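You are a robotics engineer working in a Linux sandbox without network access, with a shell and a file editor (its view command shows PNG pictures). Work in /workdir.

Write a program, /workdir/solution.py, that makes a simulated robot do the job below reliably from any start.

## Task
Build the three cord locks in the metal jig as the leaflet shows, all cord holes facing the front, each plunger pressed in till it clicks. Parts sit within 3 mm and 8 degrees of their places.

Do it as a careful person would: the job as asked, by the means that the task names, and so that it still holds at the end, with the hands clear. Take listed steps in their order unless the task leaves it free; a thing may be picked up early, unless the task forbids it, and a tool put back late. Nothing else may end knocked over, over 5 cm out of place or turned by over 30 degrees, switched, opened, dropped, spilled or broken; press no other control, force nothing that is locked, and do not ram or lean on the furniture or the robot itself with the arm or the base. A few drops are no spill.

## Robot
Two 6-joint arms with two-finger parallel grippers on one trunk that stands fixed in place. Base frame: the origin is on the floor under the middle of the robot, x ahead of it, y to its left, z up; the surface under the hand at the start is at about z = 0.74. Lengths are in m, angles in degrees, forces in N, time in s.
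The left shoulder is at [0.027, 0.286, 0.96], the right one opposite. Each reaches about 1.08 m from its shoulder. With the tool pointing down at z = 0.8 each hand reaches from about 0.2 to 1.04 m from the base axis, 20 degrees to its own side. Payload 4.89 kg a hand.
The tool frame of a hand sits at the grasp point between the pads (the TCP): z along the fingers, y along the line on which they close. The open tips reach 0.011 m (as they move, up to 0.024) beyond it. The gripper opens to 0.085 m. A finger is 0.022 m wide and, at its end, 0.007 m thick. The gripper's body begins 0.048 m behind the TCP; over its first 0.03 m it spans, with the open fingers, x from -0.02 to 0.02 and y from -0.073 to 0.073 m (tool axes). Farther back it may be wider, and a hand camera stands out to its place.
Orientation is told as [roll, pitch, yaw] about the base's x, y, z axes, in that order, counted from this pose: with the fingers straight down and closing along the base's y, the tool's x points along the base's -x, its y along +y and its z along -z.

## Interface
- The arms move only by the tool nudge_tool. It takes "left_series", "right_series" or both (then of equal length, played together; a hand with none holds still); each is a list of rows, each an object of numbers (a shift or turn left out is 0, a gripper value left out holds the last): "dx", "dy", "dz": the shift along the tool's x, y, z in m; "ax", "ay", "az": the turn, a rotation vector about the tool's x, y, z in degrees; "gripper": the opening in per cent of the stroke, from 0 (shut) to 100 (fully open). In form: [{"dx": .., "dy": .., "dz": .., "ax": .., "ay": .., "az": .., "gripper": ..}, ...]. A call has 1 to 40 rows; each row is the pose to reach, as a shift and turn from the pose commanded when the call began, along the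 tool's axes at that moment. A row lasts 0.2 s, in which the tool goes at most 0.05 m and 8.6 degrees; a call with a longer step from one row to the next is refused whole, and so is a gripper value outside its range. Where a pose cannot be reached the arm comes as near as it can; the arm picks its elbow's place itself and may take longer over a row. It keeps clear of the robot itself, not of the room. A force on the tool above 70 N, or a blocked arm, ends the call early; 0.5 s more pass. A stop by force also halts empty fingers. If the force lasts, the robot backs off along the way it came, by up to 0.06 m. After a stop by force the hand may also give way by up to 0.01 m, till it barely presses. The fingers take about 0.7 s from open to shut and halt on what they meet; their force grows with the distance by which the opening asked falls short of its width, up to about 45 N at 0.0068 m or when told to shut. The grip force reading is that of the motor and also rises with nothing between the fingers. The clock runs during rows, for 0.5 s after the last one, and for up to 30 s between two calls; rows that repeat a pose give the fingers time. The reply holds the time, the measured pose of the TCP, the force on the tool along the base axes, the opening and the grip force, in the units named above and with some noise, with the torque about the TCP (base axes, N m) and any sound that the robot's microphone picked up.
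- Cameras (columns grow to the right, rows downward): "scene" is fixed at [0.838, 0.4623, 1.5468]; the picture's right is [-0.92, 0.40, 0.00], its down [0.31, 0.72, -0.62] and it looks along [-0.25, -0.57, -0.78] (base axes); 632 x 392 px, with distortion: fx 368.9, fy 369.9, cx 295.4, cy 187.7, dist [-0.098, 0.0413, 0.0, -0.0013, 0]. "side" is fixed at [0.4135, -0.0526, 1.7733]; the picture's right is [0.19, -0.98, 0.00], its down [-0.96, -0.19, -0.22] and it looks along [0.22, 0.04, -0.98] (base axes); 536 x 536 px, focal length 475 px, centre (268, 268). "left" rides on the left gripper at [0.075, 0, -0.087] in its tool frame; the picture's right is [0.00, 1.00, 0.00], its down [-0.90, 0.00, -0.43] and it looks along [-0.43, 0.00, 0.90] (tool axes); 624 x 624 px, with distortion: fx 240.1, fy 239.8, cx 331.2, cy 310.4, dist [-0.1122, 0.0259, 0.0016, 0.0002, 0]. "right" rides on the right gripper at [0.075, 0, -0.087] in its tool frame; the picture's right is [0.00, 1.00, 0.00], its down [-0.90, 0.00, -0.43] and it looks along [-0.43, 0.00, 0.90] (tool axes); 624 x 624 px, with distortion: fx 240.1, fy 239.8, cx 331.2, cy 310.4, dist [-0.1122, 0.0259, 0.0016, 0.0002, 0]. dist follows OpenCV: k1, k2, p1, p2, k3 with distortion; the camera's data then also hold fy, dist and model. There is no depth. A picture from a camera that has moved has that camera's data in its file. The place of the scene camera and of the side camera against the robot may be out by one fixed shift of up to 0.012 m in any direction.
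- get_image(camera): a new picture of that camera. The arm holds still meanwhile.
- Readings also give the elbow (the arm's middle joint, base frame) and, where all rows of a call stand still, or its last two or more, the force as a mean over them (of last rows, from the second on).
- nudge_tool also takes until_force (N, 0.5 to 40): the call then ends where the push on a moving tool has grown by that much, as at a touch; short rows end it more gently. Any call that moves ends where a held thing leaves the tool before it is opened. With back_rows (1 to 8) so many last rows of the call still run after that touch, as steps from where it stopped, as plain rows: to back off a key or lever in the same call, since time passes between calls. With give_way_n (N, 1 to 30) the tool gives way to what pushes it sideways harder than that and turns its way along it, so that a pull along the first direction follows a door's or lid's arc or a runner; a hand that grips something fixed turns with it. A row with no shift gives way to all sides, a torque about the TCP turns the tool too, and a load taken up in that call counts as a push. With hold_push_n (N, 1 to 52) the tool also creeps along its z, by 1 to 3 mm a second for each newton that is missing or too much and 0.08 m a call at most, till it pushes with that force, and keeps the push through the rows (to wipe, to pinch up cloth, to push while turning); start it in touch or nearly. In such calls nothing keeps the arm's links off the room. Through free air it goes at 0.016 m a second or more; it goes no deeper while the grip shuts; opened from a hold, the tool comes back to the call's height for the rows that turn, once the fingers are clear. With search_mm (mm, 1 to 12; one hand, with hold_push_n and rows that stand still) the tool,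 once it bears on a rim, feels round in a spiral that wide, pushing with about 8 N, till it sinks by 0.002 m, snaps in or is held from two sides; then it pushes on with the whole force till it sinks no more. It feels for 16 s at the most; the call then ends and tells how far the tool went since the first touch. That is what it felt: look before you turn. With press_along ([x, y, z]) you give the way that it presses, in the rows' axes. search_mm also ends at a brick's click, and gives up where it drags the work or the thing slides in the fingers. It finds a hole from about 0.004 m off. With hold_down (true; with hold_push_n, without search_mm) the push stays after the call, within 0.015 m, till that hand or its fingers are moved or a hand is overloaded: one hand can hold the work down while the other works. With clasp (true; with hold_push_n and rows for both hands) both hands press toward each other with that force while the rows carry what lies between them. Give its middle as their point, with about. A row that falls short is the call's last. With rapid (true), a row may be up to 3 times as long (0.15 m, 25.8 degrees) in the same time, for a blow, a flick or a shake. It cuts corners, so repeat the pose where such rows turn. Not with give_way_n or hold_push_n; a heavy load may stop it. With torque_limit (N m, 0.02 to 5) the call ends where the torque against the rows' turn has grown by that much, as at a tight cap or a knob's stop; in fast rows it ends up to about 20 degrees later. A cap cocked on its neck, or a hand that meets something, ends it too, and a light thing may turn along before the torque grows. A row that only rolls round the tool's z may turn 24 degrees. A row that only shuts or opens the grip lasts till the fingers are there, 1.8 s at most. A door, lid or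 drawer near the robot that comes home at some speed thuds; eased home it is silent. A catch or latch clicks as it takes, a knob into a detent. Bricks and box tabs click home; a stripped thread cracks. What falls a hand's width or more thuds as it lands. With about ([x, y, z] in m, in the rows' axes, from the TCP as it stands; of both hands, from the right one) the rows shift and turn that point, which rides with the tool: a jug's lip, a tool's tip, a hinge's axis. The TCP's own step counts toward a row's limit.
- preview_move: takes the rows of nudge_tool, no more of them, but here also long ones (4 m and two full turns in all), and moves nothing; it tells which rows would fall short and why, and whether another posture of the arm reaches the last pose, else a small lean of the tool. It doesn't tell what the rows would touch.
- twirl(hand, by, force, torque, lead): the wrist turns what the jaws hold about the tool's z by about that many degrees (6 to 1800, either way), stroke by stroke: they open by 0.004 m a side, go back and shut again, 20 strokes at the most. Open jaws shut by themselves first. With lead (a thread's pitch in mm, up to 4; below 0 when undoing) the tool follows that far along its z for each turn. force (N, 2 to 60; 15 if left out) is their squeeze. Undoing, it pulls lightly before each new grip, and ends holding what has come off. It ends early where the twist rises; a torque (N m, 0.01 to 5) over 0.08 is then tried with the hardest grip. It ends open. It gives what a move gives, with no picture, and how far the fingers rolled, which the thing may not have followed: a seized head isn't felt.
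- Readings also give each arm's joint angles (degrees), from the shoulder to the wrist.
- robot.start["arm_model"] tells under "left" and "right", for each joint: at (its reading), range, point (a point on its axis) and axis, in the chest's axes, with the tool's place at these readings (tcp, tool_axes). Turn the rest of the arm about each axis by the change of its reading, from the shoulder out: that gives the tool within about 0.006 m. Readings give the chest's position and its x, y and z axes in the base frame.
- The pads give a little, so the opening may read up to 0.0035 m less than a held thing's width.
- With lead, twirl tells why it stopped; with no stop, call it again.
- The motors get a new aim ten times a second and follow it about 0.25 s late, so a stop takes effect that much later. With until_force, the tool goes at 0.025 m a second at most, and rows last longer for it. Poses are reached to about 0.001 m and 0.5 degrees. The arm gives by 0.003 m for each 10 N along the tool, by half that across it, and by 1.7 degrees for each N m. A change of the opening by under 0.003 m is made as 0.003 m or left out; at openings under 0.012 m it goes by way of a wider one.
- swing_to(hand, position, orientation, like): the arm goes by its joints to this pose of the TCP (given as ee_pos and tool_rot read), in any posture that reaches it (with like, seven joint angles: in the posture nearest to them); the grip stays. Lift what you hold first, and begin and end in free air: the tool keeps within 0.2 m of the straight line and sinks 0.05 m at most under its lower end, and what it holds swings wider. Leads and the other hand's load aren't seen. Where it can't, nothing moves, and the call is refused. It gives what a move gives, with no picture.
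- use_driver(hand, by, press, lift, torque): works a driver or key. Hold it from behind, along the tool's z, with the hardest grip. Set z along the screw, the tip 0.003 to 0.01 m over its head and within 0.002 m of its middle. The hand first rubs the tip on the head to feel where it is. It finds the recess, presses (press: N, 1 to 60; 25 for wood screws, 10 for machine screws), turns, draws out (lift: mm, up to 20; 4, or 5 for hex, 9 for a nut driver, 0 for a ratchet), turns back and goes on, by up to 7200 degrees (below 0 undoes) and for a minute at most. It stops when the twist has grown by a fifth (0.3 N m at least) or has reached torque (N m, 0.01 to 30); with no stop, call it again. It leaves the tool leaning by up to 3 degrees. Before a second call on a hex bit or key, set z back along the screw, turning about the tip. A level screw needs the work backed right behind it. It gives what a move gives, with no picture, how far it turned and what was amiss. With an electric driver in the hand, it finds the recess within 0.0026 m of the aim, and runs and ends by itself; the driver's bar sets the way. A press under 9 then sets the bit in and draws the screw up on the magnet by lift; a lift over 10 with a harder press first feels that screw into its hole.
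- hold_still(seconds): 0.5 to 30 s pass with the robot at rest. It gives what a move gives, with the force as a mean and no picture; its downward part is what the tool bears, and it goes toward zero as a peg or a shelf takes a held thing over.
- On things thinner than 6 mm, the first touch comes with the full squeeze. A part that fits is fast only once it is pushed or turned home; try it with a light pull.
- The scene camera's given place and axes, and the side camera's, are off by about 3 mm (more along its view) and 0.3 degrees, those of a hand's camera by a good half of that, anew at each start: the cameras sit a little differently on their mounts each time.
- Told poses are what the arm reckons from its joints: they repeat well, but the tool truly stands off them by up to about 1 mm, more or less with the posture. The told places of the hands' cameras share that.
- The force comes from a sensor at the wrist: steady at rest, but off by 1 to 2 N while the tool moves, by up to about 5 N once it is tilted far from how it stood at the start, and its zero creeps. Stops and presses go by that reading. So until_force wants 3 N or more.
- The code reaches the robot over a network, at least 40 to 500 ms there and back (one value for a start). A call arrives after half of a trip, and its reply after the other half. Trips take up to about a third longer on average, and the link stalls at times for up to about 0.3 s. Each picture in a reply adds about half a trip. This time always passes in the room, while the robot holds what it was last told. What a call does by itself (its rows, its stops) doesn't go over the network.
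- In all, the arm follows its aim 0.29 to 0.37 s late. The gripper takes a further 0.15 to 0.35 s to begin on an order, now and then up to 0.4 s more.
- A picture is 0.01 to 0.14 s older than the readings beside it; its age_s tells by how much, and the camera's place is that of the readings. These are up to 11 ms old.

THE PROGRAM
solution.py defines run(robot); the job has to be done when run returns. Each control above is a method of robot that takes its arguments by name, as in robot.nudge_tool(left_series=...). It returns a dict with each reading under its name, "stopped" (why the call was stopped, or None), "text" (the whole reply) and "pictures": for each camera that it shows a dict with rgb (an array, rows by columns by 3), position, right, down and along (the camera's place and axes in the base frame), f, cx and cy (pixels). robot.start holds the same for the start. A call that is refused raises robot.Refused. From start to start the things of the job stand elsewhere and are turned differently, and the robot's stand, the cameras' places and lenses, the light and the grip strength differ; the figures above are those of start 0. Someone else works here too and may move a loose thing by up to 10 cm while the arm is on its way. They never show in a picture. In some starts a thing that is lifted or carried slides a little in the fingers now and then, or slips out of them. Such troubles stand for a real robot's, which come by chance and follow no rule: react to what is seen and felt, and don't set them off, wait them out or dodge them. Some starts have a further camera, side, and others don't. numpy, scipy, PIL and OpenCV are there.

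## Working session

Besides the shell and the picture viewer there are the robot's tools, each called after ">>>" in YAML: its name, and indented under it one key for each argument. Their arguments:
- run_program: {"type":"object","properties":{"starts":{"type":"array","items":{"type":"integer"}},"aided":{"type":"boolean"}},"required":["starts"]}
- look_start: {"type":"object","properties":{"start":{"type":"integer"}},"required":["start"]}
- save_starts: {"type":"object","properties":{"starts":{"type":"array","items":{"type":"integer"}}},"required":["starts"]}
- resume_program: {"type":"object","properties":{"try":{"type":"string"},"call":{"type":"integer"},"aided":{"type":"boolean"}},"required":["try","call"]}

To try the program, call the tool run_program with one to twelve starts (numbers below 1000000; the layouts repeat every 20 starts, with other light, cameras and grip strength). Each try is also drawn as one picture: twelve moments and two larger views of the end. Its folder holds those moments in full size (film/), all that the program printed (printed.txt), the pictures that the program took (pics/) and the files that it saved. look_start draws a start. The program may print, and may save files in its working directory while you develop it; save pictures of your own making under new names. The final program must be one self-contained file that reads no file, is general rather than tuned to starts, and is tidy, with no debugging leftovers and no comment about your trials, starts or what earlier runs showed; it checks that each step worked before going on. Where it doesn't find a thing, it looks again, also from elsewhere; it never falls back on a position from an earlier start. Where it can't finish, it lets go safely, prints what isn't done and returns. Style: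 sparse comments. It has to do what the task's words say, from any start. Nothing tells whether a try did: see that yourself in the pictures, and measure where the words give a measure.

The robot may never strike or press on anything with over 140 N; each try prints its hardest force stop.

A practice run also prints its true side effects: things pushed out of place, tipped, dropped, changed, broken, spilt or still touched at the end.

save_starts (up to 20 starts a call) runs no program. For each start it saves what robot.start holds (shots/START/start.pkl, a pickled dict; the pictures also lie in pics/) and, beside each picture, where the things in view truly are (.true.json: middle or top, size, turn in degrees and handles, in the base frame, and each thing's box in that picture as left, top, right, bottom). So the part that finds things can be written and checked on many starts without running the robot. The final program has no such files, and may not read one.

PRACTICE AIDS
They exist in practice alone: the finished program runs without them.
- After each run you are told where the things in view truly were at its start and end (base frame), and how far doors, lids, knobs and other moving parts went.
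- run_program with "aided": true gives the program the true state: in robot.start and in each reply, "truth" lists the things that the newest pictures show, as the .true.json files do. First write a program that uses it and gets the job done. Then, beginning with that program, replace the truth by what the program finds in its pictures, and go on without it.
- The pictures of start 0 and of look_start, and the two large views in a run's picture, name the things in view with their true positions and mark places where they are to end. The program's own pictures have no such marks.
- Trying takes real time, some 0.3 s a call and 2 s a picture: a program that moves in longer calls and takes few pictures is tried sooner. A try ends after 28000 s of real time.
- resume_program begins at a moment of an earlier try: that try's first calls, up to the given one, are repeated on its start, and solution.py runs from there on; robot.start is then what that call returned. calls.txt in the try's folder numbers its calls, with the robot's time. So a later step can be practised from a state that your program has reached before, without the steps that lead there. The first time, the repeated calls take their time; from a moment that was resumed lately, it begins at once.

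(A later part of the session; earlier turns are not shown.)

View /workdir/runs/026_start180/film.png

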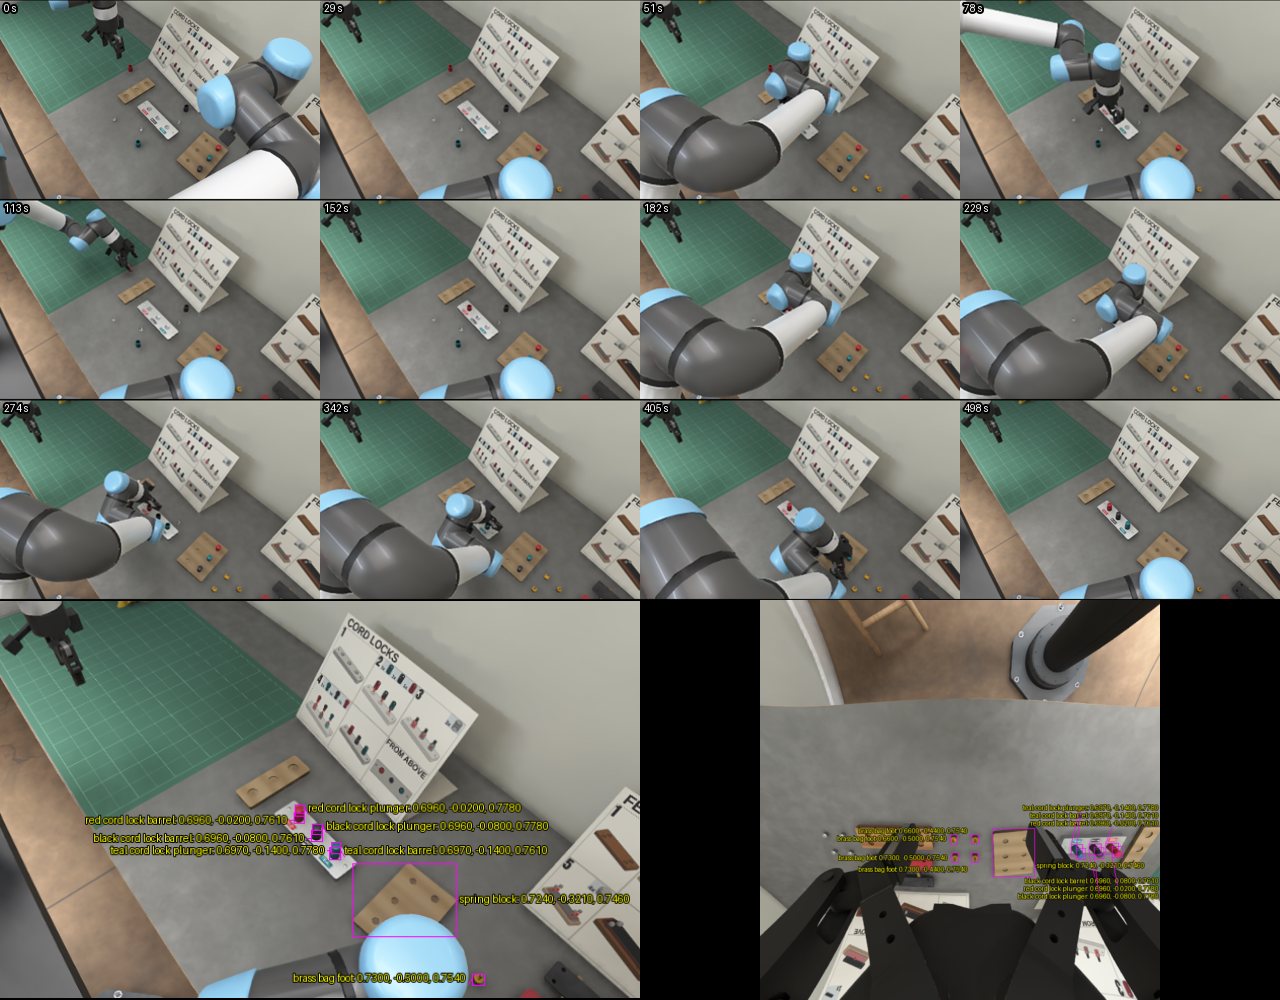

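>>> run_program:
  starts: [187,188,189,190,191,192,193]

```text
start 187: the program ran to its end; ended at 505 s after 261 calls; force stops 0; side effects: none; picture: runs/027_start187/film.png
truly, at the start (base frame, m): red cord lock barrel middle [0.568, 0.347, 0.756], turned -138.0 degrees; cord lock spring middle [0.707, -0.008, 0.747], turned -114.0 degrees; black cord lock barrel middle [0.431, 0.139, 0.756], turned -173.0 degrees; cord lock spring middle [0.403, 0.06, 0.747], turned 170.0 degrees; teal cord lock barrel middle [0.492, 0.041, 0.756], turned -150.0 degrees; cord lock spring middle [0.526, -0.264, 0.747], turned 11.0 degrees; red cord lock plunger middle [0.681, -0.177, 0.763], turned -84.0 degrees; black cord lock plunger middle [0.562, -0.19, 0.763], turned -84.0 degrees; teal cord lock plunger middle [0.622, -0.184, 0.763], turned -84.0 degrees; spring block middle [0.618, -0.156, 0.746], turned -84.0 degrees; brass bag foot middle [0.56, -0.29, 0.754], turned -90.0 degrees; brass bag foot middle [0.63, -0.29, 0.754], turned -90.0 degrees; brass bag foot middle [0.56, -0.35, 0.754], turned -90.0 degrees; barrel block middle [0.62, 0.255, 0.746], turned -90.0 degrees; brass bag foot middle [0.63, -0.35, 0.754], turned -90.0 degrees; leaflet middle [0.838, 0.101, 0.873], turned -87.0 degrees
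truly, at the end (base frame, m): red cord lock barrel middle [0.596, 0.13, 0.761], turned -89.0 degrees; cord lock spring middle [0.595, 0.069, 0.756], turned -97.0 degrees; black cord lock barrel middle [0.596, 0.07, 0.761], turned -87.0 degrees; cord lock spring middle [0.596, 0.129, 0.756], turned 155.0 degrees; teal cord lock barrel middle [0.597, 0.01, 0.761], turned -89.0 degrees; cord lock spring middle [0.597, 0.01, 0.756], turned 26.0 degrees; red cord lock plunger middle [0.596, 0.13, 0.778], turned -92.0 degrees; black cord lock plunger middle [0.596, 0.07, 0.778], turned -91.0 degrees; teal cord lock plunger middle [0.597, 0.01, 0.778], turned -92.0 degrees; brass bag foot middle [0.56, -0.35, 0.754], turned -90.0 degrees; brass bag foot middle [0.56, -0.29, 0.754], turned -90.0 degrees; brass bag foot middle [0.63, -0.35, 0.754], turned -90.0 degrees; red bottom panel middle [0.66, -0.52, 0.755], turned -90.0 degrees; brass bag foot middle [0.63, -0.29, 0.754], turned -90.0 degrees; barrel block middle [0.62, 0.255, 0.746], turned -90.0 degrees; panel rest middle [0.705, -0.52, 0.747], turned -90.0 degrees
All three cord locks are built.

start 188: the program ran to its end; ended at 577 s after 314 calls; force stops 0; side effects: none; picture: runs/027_start188/film.png
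truly, at the start (base frame, m): red cord lock barrel middle [0.758, 0.069, 0.756], turned 153.0 degrees; cord lock spring middle [0.753, 0.026, 0.747], turned 40.0 degrees; black cord lock barrel middle [0.574, 0.182, 0.75], turned 148.0 degrees; cord lock spring middle [0.708, -0.005, 0.747], turned 97.0 degrees; teal cord lock barrel middle [0.481, 0.139, 0.756], turned 79.0 degrees; cord lock spring middle [0.712, 0.054, 0.747], turned -84.0 degrees; red cord lock plunger middle [0.745, -0.2, 0.749], turned -104.0 degrees; black cord lock plunger middle [0.515, -0.259, 0.763], turned -65.0 degrees; teal cord lock plunger middle [0.569, -0.233, 0.763], turned -65.0 degrees; spring block middle [0.557, -0.208, 0.746], turned -65.0 degrees; brass bag foot middle [0.61, -0.34, 0.754], turned -90.0 degrees; brass bag foot middle [0.68, -0.34, 0.754], turned -90.0 degrees; brass bag foot middle [0.61, -0.4, 0.754], turned -90.0 degrees; barrel block middle [0.677, 0.254, 0.746], turned -82.0 degrees; brass bag foot middle [0.68, -0.4, 0.754], turned -90.0 degrees
truly, at the end (base frame, m): red cord lock barrel middle [0.645, 0.08, 0.761], turned 89.0 degrees; cord lock spring middle [0.646, 0.02, 0.756], turned 58.0 degrees; black cord lock barrel middle [0.646, 0.02, 0.761], turned 88.0 degrees; cord lock spring middle [0.645, -0.041, 0.756], turned 110.0 degrees; teal cord lock barrel middle [0.645, -0.041, 0.761], turned 90.0 degrees; cord lock spring middle [0.646, 0.08, 0.756], turned -71.0 degrees; red cord lock plunger middle [0.645, 0.08, 0.778], turned 89.0 degrees; black cord lock plunger middle [0.646, 0.02, 0.778], turned -92.0 degrees; teal cord lock plunger middle [0.645, -0.041, 0.778], turned -92.0 degrees; brass bag foot middle [0.61, -0.4, 0.754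], turned -90.0 degrees; brass bag foot middle [0.61, -0.34, 0.754], turned -90.0 degrees; brass bag foot middle [0.68, -0.4, 0.754], turned -90.0 degrees; brass bag foot middle [0.68, -0.34, 0.754], turned -90.0 degrees; spring block middle [0.557, -0.208, 0.746], turned -65.0 degrees; red bottom panel middle [0.71, -0.57, 0.755], turned -90.0 degrees; barrel block middle [0.677, 0.254, 0.746], turned -82.0 degrees
All three cord locks are built.

start 189: the program ran to its end; ended at 660 s after 295 calls; force stops 0; side effects: none; picture: runs/027_start189/film.png
truly, at the start (base frame, m): red cord lock barrel middle [0.448, 0.021, 0.756], turned -143.0 degrees; cord lock spring middle [0.506, -0.052, 0.747], turned -68.0 degrees; black cord lock barrel middle [0.448, 0.214, 0.756], turned 77.0 degrees; cord lock spring middle [0.747, -0.036, 0.747], turned -54.0 degrees; teal cord lock barrel middle [0.504, 0.086, 0.756], turned -102.0 degrees; cord lock spring middle [0.68, -0.004, 0.747], turned 73.0 degrees; red cord lock plunger middle [0.68, -0.286, 0.749], turned 64.0 degrees; black cord lock plunger middle [0.498, -0.237, 0.763], turned -88.0 degrees; teal cord lock plunger middle [0.558, -0.235, 0.763], turned -88.0 degrees; brass bag foot middle [0.63, -0.34, 0.754], turned -90.0 degrees; spring block middle [0.557, -0.207, 0.746], turned -88.0 degrees; brass bag foot middle [0.56, -0.34, 0.754], turned -90.0 degrees; brass bag foot middle [0.63, -0.4, 0.754], turned -90.0 degrees; brass bag foot middle [0.56, -0.4, 0.754], turned -90.0 degrees; barrel block middle [0.62, 0.205, 0.746], turned -90.0 degrees; leaflet middle [0.9, -0.07, 0.873], turned -87.0 degrees
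truly, at the end (base frame, m): red cord lock barrel middle [0.596, 0.08, 0.761], turned -90.0 degrees; cord lock spring middle [0.596, 0.079, 0.756], turned -86.0 degrees; black cord lock barrel middle [0.597, 0.02, 0.761], turned 90.0 degrees; cord lock spring middle [0.597, -0.039, 0.756], turned -44.0 degrees; teal cord lock barrel middle [0.597, -0.039, 0.761], turned -90.0 degrees; cord lock spring middle [0.597, 0.02, 0.756], turned 73.0 degrees; red cord lock plunger middle [0.596, 0.08, 0.778], turned 88.0 degrees; black cord lock plunger middle [0.597, 0.02, 0.778], turned -91.0 degrees; teal cord lock plunger middle [0.597, -0.039, 0.778], turned -91.0 degrees; brass bag foot middle [0.56, -0.4, 0.754], turned -90.0 degrees; brass bag foot middle [0.56, -0.34, 0.754], turned -90.0 degrees; brass bag foot middle [0.63, -0.4, 0.754], turned -90.0 degrees; brass bag foot middle [0.63, -0.34, 0.754], turned -90.0 degrees; red bottom panel middle [0.66, -0.57, 0.755], turned -90.0 degrees; spring block middle [0.557, -0.207, 0.746], turned -88.0 degrees; panel rest middle [0.705, -0.57, 0.747], turned -90.0 degrees
All three cord locks are built.

start 190: the program ran to its end; ended at 650 s after 299 calls; force stops 0; side effects: none; picture: runs/027_start190/film.png
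truly, at the start (base frame, m): red cord lock barrel middle [0.694, 0.149, 0.756], turned 155.0 degrees; cord lock spring middle [0.654, 0.172, 0.747], turned 70.0 degrees; black cord lock barrel middle [0.399, 0.172, 0.756], turned -136.0 degrees; cord lock spring middle [0.547, -0.225, 0.747], turned -117.0 degrees; teal cord lock barrel middle [0.815, 0.249, 0.756], turned -71.0 degrees; cord lock spring middle [0.756, 0.019, 0.747], turned -67.0 degrees; red cord lock plunger middle [0.652, -0.235, 0.749], turned -33.0 degrees; black cord lock plunger middle [0.53, -0.146, 0.763], turned -95.0 degrees; teal cord lock plunger middle [0.589, -0.151, 0.763], turned -95.0 degrees; brass bag foot middle [0.63, -0.29, 0.754], turned -90.0 degrees; brass bag foot middle [0.56, -0.29, 0.754], turned -90.0 degrees; spring block middle [0.592, -0.123, 0.746], turned -95.0 degrees; brass bag foot middle [0.63, -0.35, 0.754], turned -90.0 degrees; brass bag foot middle [0.56, -0.35, 0.754], turned -90.0 degrees; barrel block middle [0.62, 0.255, 0.746], turned -90.0 degrees; red bottom panel middle [0.66, -0.52, 0.755], turned -90.0 degrees
truly, at the end (base frame, m): red cord lock barrel middle [0.595, 0.131, 0.761], turned 89.0 degrees; cord lock spring middle [0.596, 0.07, 0.756], turned 76.0 degrees; black cord lock barrel middle [0.596, 0.071, 0.761], turned -90.0 degrees; teal cord lock barrel middle [0.596, 0.011, 0.761], turned -91.0 degrees; cord lock spring middle [0.596, 0.01, 0.756], turned -79.0 degrees; red cord lock plunger middle [0.595, 0.131, 0.778], turned -91.0 degrees; black cord lock plunger middle [0.596, 0.071, 0.778], turned -90.0 degrees; teal cord lock plunger middle [0.596, 0.011, 0.778], turned -90.0 degrees; brass bag foot middle [0.56,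 -0.35, 0.754], turned -90.0 degrees; brass bag foot middle [0.56, -0.29, 0.754], turned -90.0 degrees; brass bag foot middle [0.63, -0.35, 0.754], turned -90.0 degrees; red bottom panel middle [0.66, -0.52, 0.755], turned -90.0 degrees; brass bag foot middle [0.63, -0.29, 0.754], turned -90.0 degrees; barrel block middle [0.62, 0.255, 0.746], turned -90.0 degrees; panel rest middle [0.705, -0.52, 0.747], turned -90.0 degrees; bottom stiffener middle [0.747, -0.52, 0.756], turned -90.0 degrees
All three cord locks are built.

start 191: the program ran to its end; ended at 530 s after 267 calls; force stops 0; side effects: none; picture: runs/027_start191/film.png
truly, at the start (base frame, m): red cord lock barrel middle [0.678, 0.13, 0.756], turned 125.0 degrees; cord lock spring middle [0.537, 0.137, 0.747], turned -6.0 degrees; black cord lock barrel middle [0.664, -0.002, 0.756], turned -26.0 degrees; cord lock spring middle [0.505, -0.085, 0.747], turned -52.0 degrees; teal cord lock barrel middle [0.73, 0.026, 0.756], turned -49.0 degrees; cord lock spring middle [0.438, -0.044, 0.747], turned -3.0 degrees; red cord lock plunger middle [0.628, -0.218, 0.763], turned -68.0 degrees; black cord lock plunger middle [0.516, -0.262, 0.763], turned -68.0 degrees; teal cord lock plunger middle [0.572, -0.24, 0.763], turned -68.0 degrees; barrel block middle [0.62, 0.205, 0.746], turned -90.0 degrees; brass bag foot middle [0.63, -0.4, 0.754], turned -90.0 degrees; brass bag foot middle [0.63, -0.34, 0.754], turned -90.0 degrees; brass bag foot middle [0.56, -0.4, 0.754], turned -90.0 degrees; brass bag foot middle [0.56, -0.34, 0.754], turned -90.0 degrees; bottom stiffener middle [0.747, -0.57, 0.756], turned -90.0 degrees; red bottom panel middle [0.66, -0.57, 0.755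], turned -90.0 degrees
truly, at the end (base frame, m): red cord lock barrel middle [0.597, 0.081, 0.761], turned 90.0 degrees; cord lock spring middle [0.596, 0.081, 0.756], turned -28.0 degrees; black cord lock barrel middle [0.597, 0.02, 0.761], turned -90.0 degrees; cord lock spring middle [0.596, -0.04, 0.756], turned -28.0 degrees; teal cord lock barrel middle [0.596, -0.04, 0.761], turned -91.0 degrees; cord lock spring middle [0.596, 0.02, 0.756], turned -14.0 degrees; red cord lock plunger middle [0.597, 0.081, 0.778], turned -90.0 degrees; black cord lock plunger middle [0.597, 0.02, 0.778], turned -89.0 degrees; teal cord lock plunger middle [0.596, -0.04, 0.778], turned -88.0 degrees; brass bag foot middle [0.56, -0.4, 0.754], turned -90.0 degrees; brass bag foot middle [0.56, -0.34, 0.754], turned -90.0 degrees; brass bag foot middle [0.63, -0.4, 0.754], turned -90.0 degrees; brass bag foot middle [0.63, -0.34, 0.754], turned -90.0 degrees; red bottom panel middle [0.66, -0.57, 0.755], turned -90.0 degrees; spring block middle [0.562, -0.214, 0.746], turned -68.0 degrees; panel rest middle [0.705, -0.57, 0.747], turned -90.0 degrees
All three cord locks are built.

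start 192: the program ran to its end; ended at 535 s after 263 calls; force stops 0; side effects: none; picture: runs/027_start192/film.png
truly, at the start (base frame, m): red cord lock barrel middle [0.691, 0.012, 0.756], turned -147.0 degrees; cord lock spring middle [0.512, -0.176, 0.747], turned 140.0 degrees; black cord lock barrel middle [0.661, -0.085, 0.756], turned -60.0 degrees; cord lock spring middle [0.531, 0.01, 0.747], turned -151.0 degrees; teal cord lock barrel middle [0.485, 0.215, 0.756], turned 27.0 degrees; cord lock spring middle [0.806, -0.274, 0.747], turned 82.0 degrees; red cord lock plunger middle [0.725, -0.27, 0.763], turned -98.0 degrees; black cord lock plunger middle [0.606, -0.252, 0.763], turned -98.0 degrees; teal cord lock plunger middle [0.665, -0.261, 0.763], turned -98.0 degrees; brass bag foot middle [0.56, -0.39, 0.754], turned -90.0 degrees; barrel block middle [0.62, 0.155, 0.746], turned -90.0 degrees; brass bag foot middle [0.63, -0.39, 0.754], turned -90.0 degrees; brass bag foot middle [0.56, -0.45, 0.754], turned -90.0 degrees; brass bag foot middle [0.63, -0.45, 0.754], turned -90.0 degrees; spring block middle [0.669, -0.233, 0.746], turned -98.0 degrees; leaflet middle [0.856, 0.075, 0.873], turned -89.0 degrees
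truly, at the end (base frame, m): red cord lock barrel middle [0.596, 0.03, 0.761], turned -88.0 degrees; cord lock spring middle [0.595, -0.03, 0.756], turned 139.0 degrees; black cord lock barrel middle [0.596, -0.031, 0.761], turned -91.0 degrees; cord lock spring middle [0.596, 0.029, 0.756], turned -163.0 degrees; teal cord lock barrel middle [0.596, -0.09, 0.761], turned 91.0 degrees; cord lock spring middle [0.596, -0.09, 0.756], turned 62.0 degrees; red cord lock plunger middle [0.596, 0.03, 0.778], turned -89.0 degrees; black cord lock plunger middle [0.596, -0.031, 0.778], turned -90.0 degrees; teal cord lock plunger middle [0.596, -0.09, 0.778], turned -91.0 degrees; brass bag foot middle [0.56, -0.45, 0.754], turned -90.0 degrees; brass bag foot middle [0.56, -0.39, 0.754], turned -90.0 degrees; brass bag foot middle [0.63, -0.45, 0.754], turned -90.0 degrees; brass bag foot middle [0.63, -0.39, 0.754], turned -90.0 degrees; red bottom panel middle [0.66, -0.62, 0.755], turned -90.0 degrees; panel rest middle [0.705, -0.62, 0.747], turned -90.0 degrees; spring block middle [0.669, -0.233, 0.746], turned -98.0 degrees
All three cord locks are built.

start 193: the program ran to its end; ended at 567 s after 261 calls; force stops 0; side effects: none; picture: runs/027_start193/film.png
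truly, at the start (base frame, m): red cord lock barrel middle [0.72, 0.098, 0.756], turned 56.0 degrees; cord lock spring middle [0.497, 0.027, 0.747], turned 176.0 degrees; black cord lock barrel middle [0.634, 0.312, 0.756], turned 65.0 degrees; cord lock spring middle [0.444, -0.117, 0.747], turned -140.0 degrees; teal cord lock barrel middle [0.474, 0.245, 0.756], turned 60.0 degrees; cord lock spring middle [0.485, -0.014, 0.747], turned 156.0 degrees; red cord lock plunger middle [0.698, -0.215, 0.763], turned -98.0 degrees; black cord lock plunger middle [0.579, -0.198, 0.763], turned -98.0 degrees; teal cord lock plunger middle [0.638, -0.207, 0.763], turned -98.0 degrees; spring block middle [0.642, -0.179, 0.746], turned -98.0 degrees; brass bag foot middle [0.56, -0.34, 0.754], turned -90.0 degrees; brass bag foot middle [0.63, -0.34, 0.754], turned -90.0 degrees; barrel block middle [0.62, 0.205, 0.746], turned -90.0 degrees; brass bag foot middle [0.56, -0.4, 0.754], turned -90.0 degrees; brass bag foot middle [0.63, -0.4, 0.754], turned -90.0 degrees; leaflet middle [0.878, 0.055, 0.873], turned -85.0 degrees
truly, at the end (base frame, m): red cord lock barrel middle [0.595, 0.08, 0.761], turned 90.0 degrees; cord lock spring middle [0.596, -0.04, 0.756], turned 165.0 degrees; black cord lock barrel middle [0.595, 0.02, 0.761], turned 90.0 degrees; teal cord lock barrel middle [0.596, -0.039, 0.761], turned 91.0 degrees; cord lock spring middle [0.596, 0.02, 0.756], turned 179.0 degrees; red cord lock plunger middle [0.595, 0.08, 0.778], turned -89.0 degrees; black cord lock plunger middle [0.595, 0.02, 0.778], turned -89.0 degrees; teal cord lock plunger middle [0.596, -0.039, 0.778], turned -90.0 degrees; brass bag foot middle [0.56, -0.4, 0.754],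 turned -90.0 degrees; brass bag foot middle [0.56, -0.34, 0.754], turned -90.0 degrees; brass bag foot middle [0.63, -0.4, 0.754], turned -90.0 degrees; brass bag foot middle [0.63, -0.34, 0.754], turned -90.0 degrees; red bottom panel middle [0.66, -0.57, 0.755], turned -90.0 degrees; panel rest middle [0.705, -0.57, 0.747], turned -90.0 degrees; barrel block middle [0.62, 0.205, 0.746], turned -90.0 degrees; bottom stiffener middle [0.747, -0.57, 0.756], turned -90.0 degrees
All three cord locks are built.
```

```bash
cd /workdir && cmp solution.py dev/clean_026.py && echo same && wc -l solution.py
```

```text
same
1584 solution.py
```

>>> run_program:
  starts: [194,195,196,197,198,199]

```text
start 194: the program ran to its end; ended at 705 s after 351 calls; force stops 0; side effects: none; picture: runs/028_start194/film.png
truly, at the start (base frame, m): red cord lock barrel middle [0.489, 0.093, 0.756], turned 95.0 degrees; cord lock spring middle [0.557, 0.135, 0.747], turned -64.0 degrees; black cord lock barrel middle [0.769, 0.126, 0.756], turned 166.0 degrees; cord lock spring middle [0.735, 0.175, 0.747], turned 89.0 degrees; teal cord lock barrel middle [0.741, 0.405, 0.756], turned -38.0 degrees; cord lock spring middle [0.53, -0.136, 0.747], turned -147.0 degrees; red cord lock plunger middle [0.739, -0.158, 0.763], turned -99.0 degrees; black cord lock plunger middle [0.621, -0.138, 0.763], turned -99.0 degrees; teal cord lock plunger middle [0.68, -0.148, 0.763], turned -99.0 degrees; brass bag foot middle [0.61, -0.24, 0.754], turned -90.0 degrees; brass bag foot middle [0.61, -0.3, 0.754], turned -90.0 degrees; brass bag foot middle [0.68, -0.24, 0.754], turned -90.0 degrees; brass bag foot middle [0.68, -0.3, 0.754], turned -90.0 degrees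; spring block middle [0.684, -0.121, 0.746], turned -99.0 degrees; barrel block middle [0.67, 0.305, 0.746], turned -90.0 degrees; red bottom panel middle [0.71, -0.47, 0.755], turned -90.0 degrees
truly, at the end (base frame, m): red cord lock barrel middle [0.646, 0.18, 0.761], turned 91.0 degrees; cord lock spring middle [0.646, 0.18, 0.756], turned -58.0 degrees; black cord lock barrel middle [0.645, 0.12, 0.761], turned 89.0 degrees; cord lock spring middle [0.644, 0.059, 0.756], turned 80.0 degrees; teal cord lock barrel middle [0.645, 0.06, 0.761], turned -91.0 degrees; cord lock spring middle [0.646, 0.12, 0.756], turned -130.0 degrees; red cord lock plunger middle [0.646, 0.18, 0.778], turned -88.0 degrees; black cord lock plunger middle [0.645, 0.12, 0.778], turned -90.0 degrees; teal cord lock plunger middle [0.645, 0.06, 0.778], turned -93.0 degrees; brass bag foot middle [0.61, -0.3, 0.754], turned -90.0 degrees; red bottom panel middle [0.71, -0.47, 0.755], turned -90.0 degrees; brass bag foot middle [0.61, -0.24, 0.754], turned -90.0 degrees; barrel block middle [0.67, 0.305, 0.746], turned -90.0 degrees; brass bag foot middle [0.68, -0.3, 0.754], turned -90.0 degrees; panel rest middle [0.755, -0.47, 0.747], turned -90.0 degrees; brass bag foot middle [0.68, -0.24, 0.754], turned -90.0 degrees
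At the red lock's spring, the fingers did not close on the spring.
All three cord locks are built.

start 195: the program ran to its end; ended at 1013 s after 505 calls; force stops 0; side effects: none; picture: runs/028_start195/film.png
truly, at the start (base frame, m): red cord lock barrel middle [0.549, 0.115, 0.756], turned -66.0 degrees; cord lock spring middle [0.565, -0.29, 0.747], turned 65.0 degrees; black cord lock barrel middle [0.728, 0.172, 0.75], turned -148.0 degrees; cord lock spring middle [0.558, -0.177, 0.747], turned 77.0 degrees; teal cord lock barrel middle [0.613, -0.162, 0.756], turned 2.0 degrees; cord lock spring middle [0.646, -0.106, 0.747], turned 47.0 degrees; red cord lock plunger middle [0.902, -0.332, 0.749], turned -28.0 degrees; black cord lock plunger middle [0.71, -0.313, 0.763], turned -90.0 degrees; teal cord lock plunger middle [0.77, -0.313, 0.763], turned -90.0 degrees; brass bag foot middle [0.71, -0.44, 0.754], turned -90.0 degrees; brass bag foot middle [0.71, -0.5, 0.754], turned -90.0 degrees; brass bag foot middle [0.78, -0.44, 0.754], turned -90.0 degrees; spring block middle [0.77, -0.285, 0.746], turned -90.0 degrees; brass bag foot middle [0.78, -0.5, 0.754], turned -90.0 degrees; barrel block middle [0.694, 0.081, 0.746], turned -65.0 degrees; red bottom panel middle [0.81, -0.67, 0.755], turned -90.0 degrees
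truly, at the end (base frame, m): red cord lock barrel middle [0.746, -0.02, 0.761], turned -90.0 degrees; cord lock spring middle [0.746, -0.141, 0.756], turned 54.0 degrees; black cord lock barrel middle [0.746, -0.08, 0.761], turned -90.0 degrees; cord lock spring middle [0.746, -0.02, 0.756], turned 72.0 degrees; teal cord lock barrel middle [0.746, -0.141, 0.761], turned 91.0 degrees; cord lock spring middle [0.747, -0.079, 0.756], turned 42.0 degrees; red cord lock plunger middle [0.746, -0.02, 0.778], turned -92.0 degrees; black cord lock plunger middle [0.746, -0.08, 0.778], turned -90.0 degrees; teal cord lock plunger middle [0.746, -0.141, 0.778], turned 89.0 degrees; brass bag foot middle [0.71, -0.44, 0.754], turned -90.0 degrees; brass bag foot middle [0.71, -0.5, 0.754], turned -90.0 degrees; brass bag foot middle [0.78, -0.44, 0.754], turned -90.0 degrees; brass bag foot middle [0.78, -0.5, 0.754], turned -90.0 degrees; spring block middle [0.77, -0.285, 0.746], turned -90.0 degrees
At the red lock's barrel, no loose red barrel was found.
At the teal lock's plunger, the teal plunger slipped out of the fingers.
At the teal lock's plunger, the teal plunger slipped out of the fingers.
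All three cord locks are built.

start 196: the program ran to its end; ended at 566 s after 297 calls; force stops 0; side effects: none; picture: runs/028_start196/film.png
truly, at the start (base frame, m): red cord lock barrel middle [0.776, -0.058, 0.756], turned -82.0 degrees; cord lock spring middle [0.788, 0.019, 0.747], turned 70.0 degrees; black cord lock barrel middle [0.791, 0.07, 0.756], turned -136.0 degrees; cord lock spring middle [0.817, -0.19, 0.747], turned -88.0 degrees; teal cord lock barrel middle [0.654, 0.282, 0.756], turned -111.0 degrees; cord lock spring middle [0.752, 0.059, 0.747], turned -151.0 degrees; red cord lock plunger middle [0.727, -0.288, 0.749], turned -51.0 degrees; black cord lock plunger middle [0.577, -0.229, 0.763], turned -110.0 degrees; teal cord lock plunger middle [0.633, -0.25, 0.763], turned -110.0 degrees; barrel block middle [0.72, 0.205, 0.746], turned -90.0 degrees; spring block middle [0.643, -0.223, 0.746], turned -110.0 degrees; brass bag foot middle [0.66, -0.34, 0.754], turned -90.0 degrees; brass bag foot middle [0.66, -0.4, 0.754], turned -90.0 degrees; brass bag foot middle [0.73, -0.34, 0.754], turned -90.0 degrees; brass bag foot middle [0.73, -0.4, 0.754], turned -90.0 degrees; leaflet middle [0.97, 0.001, 0.873], turned -97.0 degrees
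truly, at the end (base frame, m): red cord lock barrel middle [0.697, 0.081, 0.761], turned -90.0 degrees; cord lock spring middle [0.696, 0.02, 0.756], turned 89.0 degrees; black cord lock barrel middle [0.697, 0.02, 0.761], turned -90.0 degrees; cord lock spring middle [0.697, -0.04, 0.756], turned -78.0 degrees; teal cord lock barrel middle [0.696, -0.04, 0.761], turned -90.0 degrees; cord lock spring middle [0.697, 0.08, 0.756], turned -175.0 degrees; red cord lock plunger middle [0.697, 0.081, 0.778], turned -90.0 degrees; black cord lock plunger middle [0.697, 0.02, 0.778], turned -89.0 degrees; teal cord lock plunger middle [0.696, -0.04, 0.778], turned -91.0 degrees; brass bag foot middle [0.66, -0.4, 0.754], turned -90.0 degrees; brass bag foot middle [0.66, -0.34, 0.754], turned -90.0 degrees; brass bag foot middle [0.73, -0.4, 0.754], turned -90.0 degrees; spring block middle [0.643, -0.223, 0.746], turned -110.0 degrees; brass bag foot middle [0.73, -0.34, 0.754], turned -90.0 degrees; red bottom panel middle [0.76, -0.57, 0.755], turned -90.0 degrees; barrel block middle [0.72, 0.205, 0.746], turned -90.0 degrees
All three cord locks are built.

start 197: the program ran to its end; ended at 766 s after 376 calls; force stops 0; side effects: none; picture: runs/028_start197/film.png
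truly, at the start (base frame, m): red cord lock barrel middle [0.664, 0.108, 0.756], turned 96.0 degrees; cord lock spring middle [0.807, 0.062, 0.747], turned 119.0 degrees; black cord lock barrel middle [0.835, 0.0, 0.756], turned -31.0 degrees; cord lock spring middle [0.802, -0.072, 0.747], turned 102.0 degrees; teal cord lock barrel middle [0.64, 0.31, 0.756], turned 63.0 degrees; cord lock spring middle [0.67, -0.087, 0.746], turned -176.0 degrees; red cord lock plunger middle [0.792, -0.197, 0.763], turned -88.0 degrees; black cord lock plunger middle [0.672, -0.201, 0.763], turned -88.0 degrees; teal cord lock plunger middle [0.732, -0.199, 0.763], turned -88.0 degrees; brass bag foot middle [0.71, -0.29, 0.754], turned -90.0 degrees; barrel block middle [0.77, 0.255, 0.746], turned -90.0 degrees; spring block middle [0.731, -0.171, 0.746], turned -88.0 degrees; brass bag foot middle [0.71, -0.35, 0.754], turned -90.0 degrees; brass bag foot middle [0.78, -0.29, 0.754], turned -90.0 degrees; brass bag foot middle [0.78, -0.35, 0.754], turned -90.0 degrees; red bottom panel middle [0.81, -0.52, 0.755], turned -90.0 degrees
truly, at the end (base frame, m): red cord lock barrel middle [0.747, 0.13, 0.761], turned 90.0 degrees; cord lock spring middle [0.747, 0.01, 0.756], turned 108.0 degrees; black cord lock barrel middle [0.747, 0.07, 0.761], turned -89.0 degrees; cord lock spring middle [0.747, 0.07, 0.756], turned 48.0 degrees; teal cord lock barrel middle [0.747, 0.011, 0.761], turned 93.0 degrees; cord lock spring middle [0.746, 0.13, 0.756], turned 12.0 degrees; red cord lock plunger middle [0.747, 0.13, 0.778], turned -90.0 degrees; black cord lock plunger middle [0.747, 0.07, 0.778], turned -89.0 degrees; teal cord lock plunger middle [0.747, 0.011, 0.778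], turned -91.0 degrees; brass bag foot middle [0.71, -0.35, 0.754], turned -90.0 degrees; brass bag foot middle [0.71, -0.29, 0.754], turned -90.0 degrees; brass bag foot middle [0.78, -0.35, 0.754], turned -90.0 degrees; red bottom panel middle [0.81, -0.52, 0.755], turned -90.0 degrees; brass bag foot middle [0.78, -0.29, 0.754], turned -90.0 degrees
At the teal lock's spring, no loose steel spring was found.
All three cord locks are built.

start 198: the program ran to its end; ended at 789 s after 361 calls; force stops 0; side effects: none; picture: runs/028_start198/film.png
truly, at the start (base frame, m): red cord lock barrel middle [0.519, -0.001, 0.756], turned 82.0 degrees; cord lock spring middle [0.475, 0.072, 0.747], turned -7.0 degrees; black cord lock barrel middle [0.667, 0.062, 0.756], turned -76.0 degrees; cord lock spring middle [0.443, -0.173, 0.747], turned -56.0 degrees; teal cord lock barrel middle [0.422, 0.071, 0.756], turned 118.0 degrees; cord lock spring middle [0.549, -0.132, 0.747], turned 123.0 degrees; red cord lock plunger middle [0.746, -0.145, 0.749], turned 54.0 degrees; black cord lock plunger middle [0.552, -0.259, 0.763], turned -85.0 degrees; teal cord lock plunger middle [0.611, -0.254, 0.763], turned -85.0 degrees; brass bag foot middle [0.63, -0.34, 0.754], turned -90.0 degrees; brass bag foot middle [0.63, -0.4, 0.754], turned -90.0 degrees; brass bag foot middle [0.56, -0.34, 0.754], turned -90.0 degrees; brass bag foot middle [0.56, -0.4, 0.754], turned -90.0 degrees; spring block middle [0.609, -0.226, 0.746], turned -85.0 degrees; barrel block middle [0.62, 0.205, 0.746], turned -90.0 degrees; red bottom panel middle [0.66, -0.57, 0.755], turned -90.0 degrees
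truly, at the end (base frame, m): red cord lock barrel middle [0.595, 0.081, 0.761], turned 90.0 degrees; black cord lock barrel middle [0.595, 0.02, 0.761], turned -90.0 degrees; teal cord lock barrel middle [0.595, -0.04, 0.761], turned 90.0 degrees; cord lock spring middle [0.595, -0.041, 0.756], turned 131.0 degrees; red cord lock plunger middle [0.595, 0.081, 0.778], turned 89.0 degrees; black cord lock plunger middle [0.595, 0.02, 0.778], turned -90.0 degrees; teal cord lock plunger middle [0.595, -0.04, 0.778], turned -89.0 degrees; brass bag foot middle [0.56, -0.4, 0.754], turned -90.0 degrees; brass bag foot middle [0.56, -0.34, 0.754], turned -90.0 degrees; brass bag foot middle [0.63, -0.4, 0.754], turned -90.0 degrees; brass bag foot middle [0.63, -0.34, 0.754], turned -90.0 degrees; red bottom panel middle [0.66, -0.57, 0.755], turned -90.0 degrees; spring block middle [0.609, -0.226, 0.746], turned -85.0 degrees; panel rest middle [0.705, -0.57, 0.747], turned -90.0 degrees; barrel block middle [0.62, 0.205, 0.746], turned -90.0 degrees; bottom stiffener middle [0.747, -0.57, 0.756], turned -90.0 degrees
At the teal lock's spring, no loose steel spring was found.
All three cord locks are built.

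start 199: the program ran to its end; ended at 652 s after 337 calls; force stops 0; side effects: none; picture: runs/028_start199/film.png
truly, at the start (base frame, m): red cord lock barrel middle [0.649, -0.052, 0.756], turned 169.0 degrees; cord lock spring middle [0.727, -0.109, 0.747], turned 98.0 degrees; black cord lock barrel middle [0.413, 0.079, 0.756], turned -116.0 degrees; cord lock spring middle [0.52, -0.051, 0.747], turned -92.0 degrees; teal cord lock barrel middle [0.428, -0.014, 0.756], turned 139.0 degrees; cord lock spring middle [0.493, -0.328, 0.747], turned -147.0 degrees; red cord lock plunger middle [0.647, -0.345, 0.763], turned -111.0 degrees; black cord lock plunger middle [0.535, -0.302, 0.763], turned -111.0 degrees; teal cord lock plunger middle [0.591, -0.323, 0.763], turned -111.0 degrees; barrel block middle [0.62, 0.105, 0.746], turned -90.0 degrees; brass bag foot middle [0.63, -0.44, 0.754], turned -90.0 degrees; brass bag foot middle [0.56, -0.44, 0.754], turned -90.0 degrees; brass bag foot middle [0.63, -0.5, 0.754], turned -90.0 degrees; brass bag foot middle [0.56, -0.5, 0.754], turned -90.0 degrees; spring block middle [0.601, -0.297, 0.746], turned -111.0 degrees; red bottom panel middle [0.66, -0.67, 0.755], turned -90.0 degrees
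truly, at the end (base frame, m): red cord lock barrel middle [0.596, -0.02, 0.761], turned 89.0 degrees; cord lock spring middle [0.595, -0.14, 0.756], turned 101.0 degrees; black cord lock barrel middle [0.596, -0.08, 0.761], turned -90.0 degrees; cord lock spring middle [0.597, -0.02, 0.756], turned -97.0 degrees; teal cord lock barrel middle [0.595, -0.14, 0.761], turned 90.0 degrees; red cord lock plunger middle [0.596, -0.02, 0.778], turned -90.0 degrees; black cord lock plunger middle [0.596, -0.08, 0.778], turned -89.0 degrees; teal cord lock plunger middle [0.595, -0.14, 0.778], turned -89.0 degrees; brass bag foot middle [0.56, -0.44, 0.754], turned -90.0 degrees; brass bag foot middle [0.56, -0.5, 0.754], turned -90.0 degrees; brass bag foot middle [0.63, -0.44, 0.754], turned -90.0 degrees; brass bag foot middle [0.63, -0.5, 0.754], turned -90.0 degrees; spring block middle [0.601, -0.297, 0.746], turned -111.0 degrees; red bottom panel middle [0.66, -0.67, 0.755], turned -90.0 degrees; panel rest middle [0.705, -0.67, 0.747], turned -90.0 degrees; bottom stiffener middle [0.747, -0.67, 0.756], turned -90.0 degrees
At the black lock's barrel, the black barrel slipped out of the fingers.
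All three cord locks are built.
```

View /workdir/runs/028_start198/film.png

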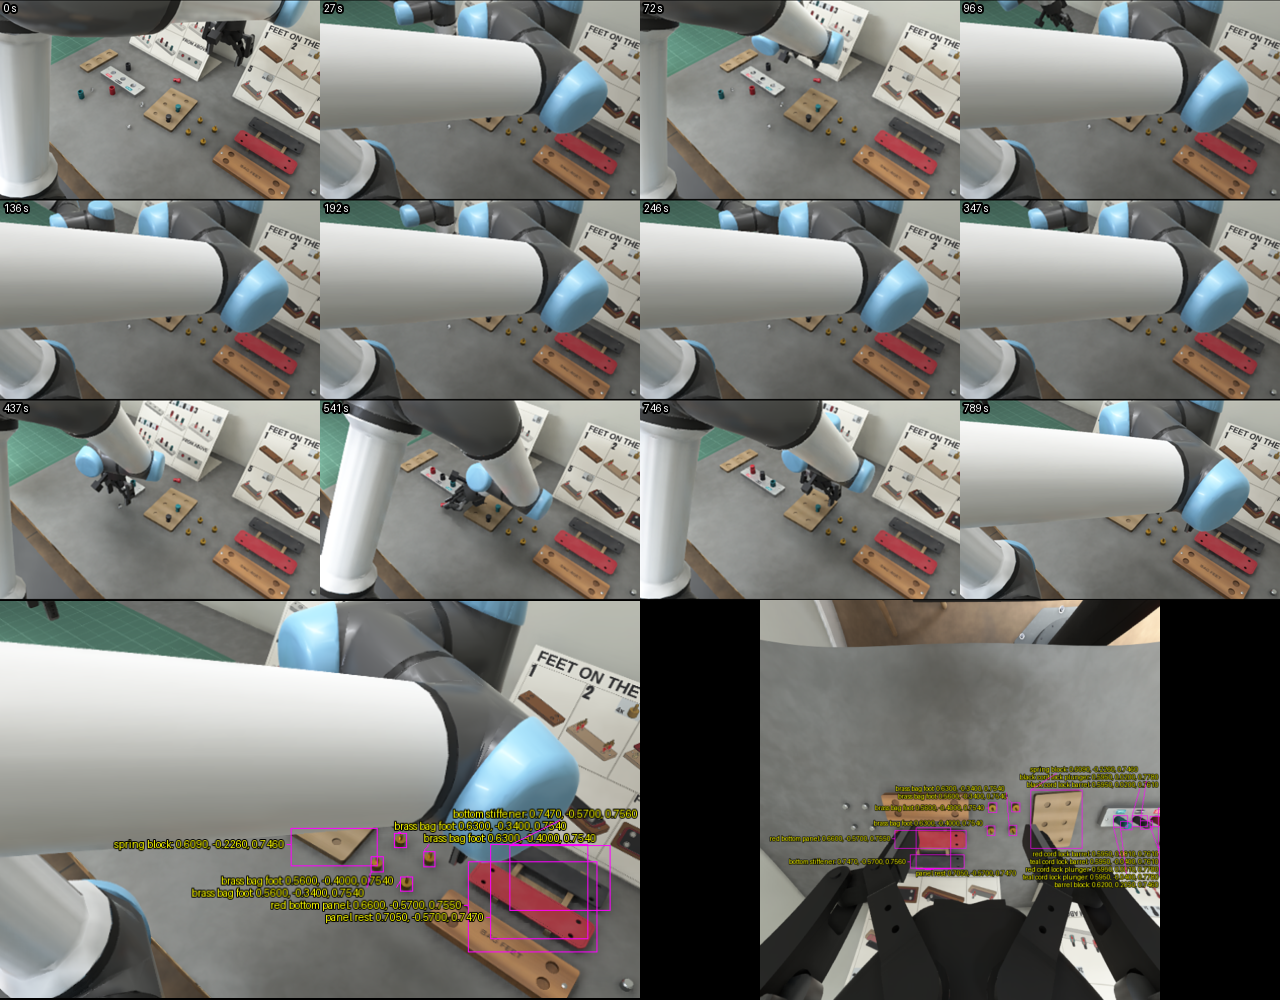

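```bash
cd /workdir && for s in 198 199; do echo == $s; ls runs/028_start$s; ls runs/028_start$s/pics | wc -l; ls runs/028_start$s/film; cat runs/028_start$s/printed.txt; done; sed -n 1,30p runs/028_start198/calls.txt; ls runs | tail -30
```

```text
== 198
calls.txt
film
film.png
pics
printed.txt
solution.py
256
00_0s.png
01_27s.png
02_72s.png
03_96s.png
04_136s.png
05_192s.png
06_246s.png
07_347s.png
08_437s.png
09_541s.png
10_746s.png
11_789s.png
At the teal lock's spring, no loose steel spring was found.
All three cord locks are built.
== 199
calls.txt
film
film.png
pics
printed.txt
solution.py
242
00_0s.png
01_28s.png
02_56s.png
03_84s.png
04_129s.png
05_167s.png
06_217s.png
07_276s.png
08_347s.png
09_433s.png
10_536s.png
11_652s.png
At the black lock's barrel, the black barrel slipped out of the fingers.
All three cord locks are built.
1 2.9 s nudge_tool
2 5.3 s nudge_tool
3 5.7 s get_image
4 9.5 s nudge_tool
5 9.9 s get_image
6 13.9 s nudge_tool
7 14.3 s get_image
8 18.6 s nudge_tool
9 19.0 s get_image
10 22.0 s nudge_tool
11 22.5 s get_image
12 26.5 s nudge_tool
13 26.9 s get_image
14 32.4 s nudge_tool
15 36.4 s nudge_tool
16 36.8 s get_image
17 40.6 s nudge_tool
18 41.1 s get_image
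19 45.1 s nudge_tool
20 45.6 s get_image
21 49.8 s nudge_tool
22 50.2 s get_image
23 53.2 s nudge_tool
24 53.7 s get_image
25 57.7 s nudge_tool
26 58.1 s get_image
27 60.3 s nudge_tool
28 61.9 s nudge_tool
29 65.7 s nudge_tool
30 66.2 s get_image
024_start168
024_start169
024_start170
024_start171
024_start172
025_start173
025_start174
025_start175
025_start176
025_start177
026_start180
026_start181
026_start182
026_start183
026_start184
026_start185
026_start186
027_start187
027_start188
027_start189
027_start190
027_start191
027_start192
027_start193
028_start194
028_start195
028_start196
028_start197
028_start198
028_start199
```

```bash
cd /workdir && grep -n "^def \|^class \|    def " solution.py
```

```text
20:class Trouble(Exception):
28:def unit(v):
32:def heading(yaw):
36:def bearing(v):
40:def level_gap(a, b):
44:def wrap(angle, period=360.0):
48:def turn(vector):
52:def tool_axes(rpy):
56:def sample(image, uv):
65:def blur(image, sigma):
69:def haze(image):
73:def ramp(value, zero, one):
77:def plane(middle, half, step):
83:def solve(misses, x, prior, spread, scale):
85:    def cost(y):
93:class View:
96:    def __init__(self, picture, mount=np.zeros(6), white=None, jig=None):
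110:    def remount(self, mount):
114:    def slopes(self, points):
119:    def project(self, points):
127:    def locate(self, points):
135:    def framed(self, points):
138:    def cover(self, points):
147:    def built(self):
156:    def layers(self):
190:    def share(self, name, uv):
194:def vote(views, names, points):
204:def find_edges(image, view, points, outward, reach, least):
226:class Jig:
229:    def __init__(self, origin, yaw):
234:    def place(self, points):
237:    def local(self, points):
240:    def box(self, front, back, side, depth, y=0.0, margin=0.0):
244:    def pocket(self, colour):
248:def on_jig(local, margin=0.0):
253:def on_label(local, colour, margin=0.0):
258:def among_labels(local):
262:def jig_outline():
266:    def line(a, b, normal, count):
282:def spot_jig(view):
304:def calibrate(views, jig):
311:    def apply(x):
316:    def misses(x):
334:def table_colour(views, jig):
353:class Part:
359:    def __init__(self, kind, colour, centre, axis=UP, hole=None, brim=0.0):
367:    def tilt(self):
371:    def foot(self):
375:    def lowest(self):
379:    def standing(self):
382:    def on_floor(self, level, sunk=0.0):
386:    def moved(self, rotation, shift):
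390:    def spokes(self, angles, zero=None):
397:    def rims(self, count=20):
401:    def outline(self, view):
427:def attitudes(colour, spot, floors):
436:def match_shape(views, guesses, slack):
465:def tint(view, colour):
471:def fit_outline(views, part, spread):
473:    def posed(x):
477:    def misses(x):
498:def distinct(views, part):
517:def hole_match(view, part, directions, back):
533:    def inside(points):
547:def fit_rim(views, part):
551:    def rim(x, view):
557:    def misses(x):
575:def find_hole(views, part, slack):
589:def hollow(views, part):
603:def settle(views, guess, uneven):
613:def recognise_plastic(views, rough, floors):
631:def grip_line(view, pose):
643:def in_hand(view, pose, held):
657:def askew(held):
662:def coil_in_bore(view, barrel):
671:def spring_from_above(view, floor):
684:    def mean(mask):
687:    def top(score, middle, reach):
707:def recognise_spring(views, rough, floors):
715:def still_there(view, part):
725:def confirm(views, goal, doubt):
731:def identify(views, rough, floors):
744:def disc(radius):
748:def grow(mask, radius):
752:def shrink(mask, radius):
756:def peaks(score, least, most):
766:def apart(spot, parts, reach):
770:class Scene:
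773:    def __init__(self, views, jig, earlier=None):
795:    def behind_lines(lines):
806:    def gap_to(mask):
809:    def at(self, image, points):
812:    def floors(self, spot):
823:    def find_plastic(self, views):
835:    def find_springs(self, views, busy):
848:    def changes(self, views, spots):
864:    def remove(self, part):
867:    def add(self, part):
872:    def room(self, points, radii=0.0, ignore=None):
894:class Pose:
897:    def __init__(self, tip, yaw, lean=0.0, axes=None):
902:    def tcp(self):
905:    def raised(self, by):
908:    def steps_to(self, other, length, angle):
913:    def toward(self, other, share):
917:    def take(self, part):
920:    def give(self, held):
923:    def bringing(self, point, target):
928:def hand_balls(opening):
939:class Arm:
940:    def __init__(self, robot, side):
948:    def read(self, reply, asked=None):
958:    def wrist(self, pose):
966:    def distance(self, point):
969:    def stretch(self, pose):
972:    def reaches(self, pose):
975:    def route(self, start, goal):
987:    def drawn_in(self, pose, by):
990:    def balls(self, poses, opening):
998:    def room(self, scene, poses, opening, ignore=None):
1001:    def play(self, poses, opening=None, **options):
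1020:    def follow(self, *goals, opening=None, within=8 * MM):
1034:    def rise(self, by):
1037:    def feel_down(self, goal, force=5.0, step=2 * MM):
1042:    def grip(self, opening):
1045:    def picture(self):
1048:    def look(self):
1066:def crowding(room):
1071:def top_grasps(part):
1094:def turning_grasps(part):
1113:def resting_lean(held):
1117:    def cost(lean):
1123:class Hands:
1126:    def __init__(self, robot):
1130:    def working_first(self):
1133:    def use(self, arm):
1138:    def park(self):
1141:    def travel(self, goal, opening=None):
1159:    def set_up(self):
1172:    def calibrate(self, first, jig):
1190:    def survey(self, shift=0.0):
1201:    def vantage(self, spot, yaw=0.0, above=False):
1216:    def examine(self, rough, views=None):
1230:    def choose(self, part, grasps, least=0.0):
1244:    def approach(self, part, grasps, least=-3 * MM):
1256:    def pick(self, part, views, grasps, least=-3 * MM):
1272:    def grasp(self, part, pose, opening):
1286:    def release(self):
1294:    def put_down(self, suits=lambda part: True):
1312:    def clear_away(self, part, level):
1332:class Job(Hands):
1333:    def __init__(self, robot):
1340:    def seat(self, colour):
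1344:    def built(self, kind, colour):
1348:    def loose(self):
1352:    def note_built(self):
1358:    def take_arm_for(self, spot, stay=False):
1362:    def find(self, kind, colour):
1364:        def doubt(part):
1380:    def stand_up(self, part, views):
1389:    def find_standing(self, kind, colour):
1398:    def upright_at(self, foot):
1403:    def line_up(self, foot):
1418:    def fetch(self, kind, colour, foot):
1432:    def insert(self, mouth, depth):
1443:    def press_again(self, colour):
1454:    def install(self, kind, colour):
1472:    def inspect(self, kind, colour):
1495:    def in_place(self, kind, colour, tolerance=3.5):
1509:    def fell_in(self, kind, colour):
1518:    def let_go(self):
1528:    def work_on(self, kind, colour):
1549:    def build(self):
1558:    def check_locks(self):
1566:    def withdraw(self):
1575:def run(robot):
```

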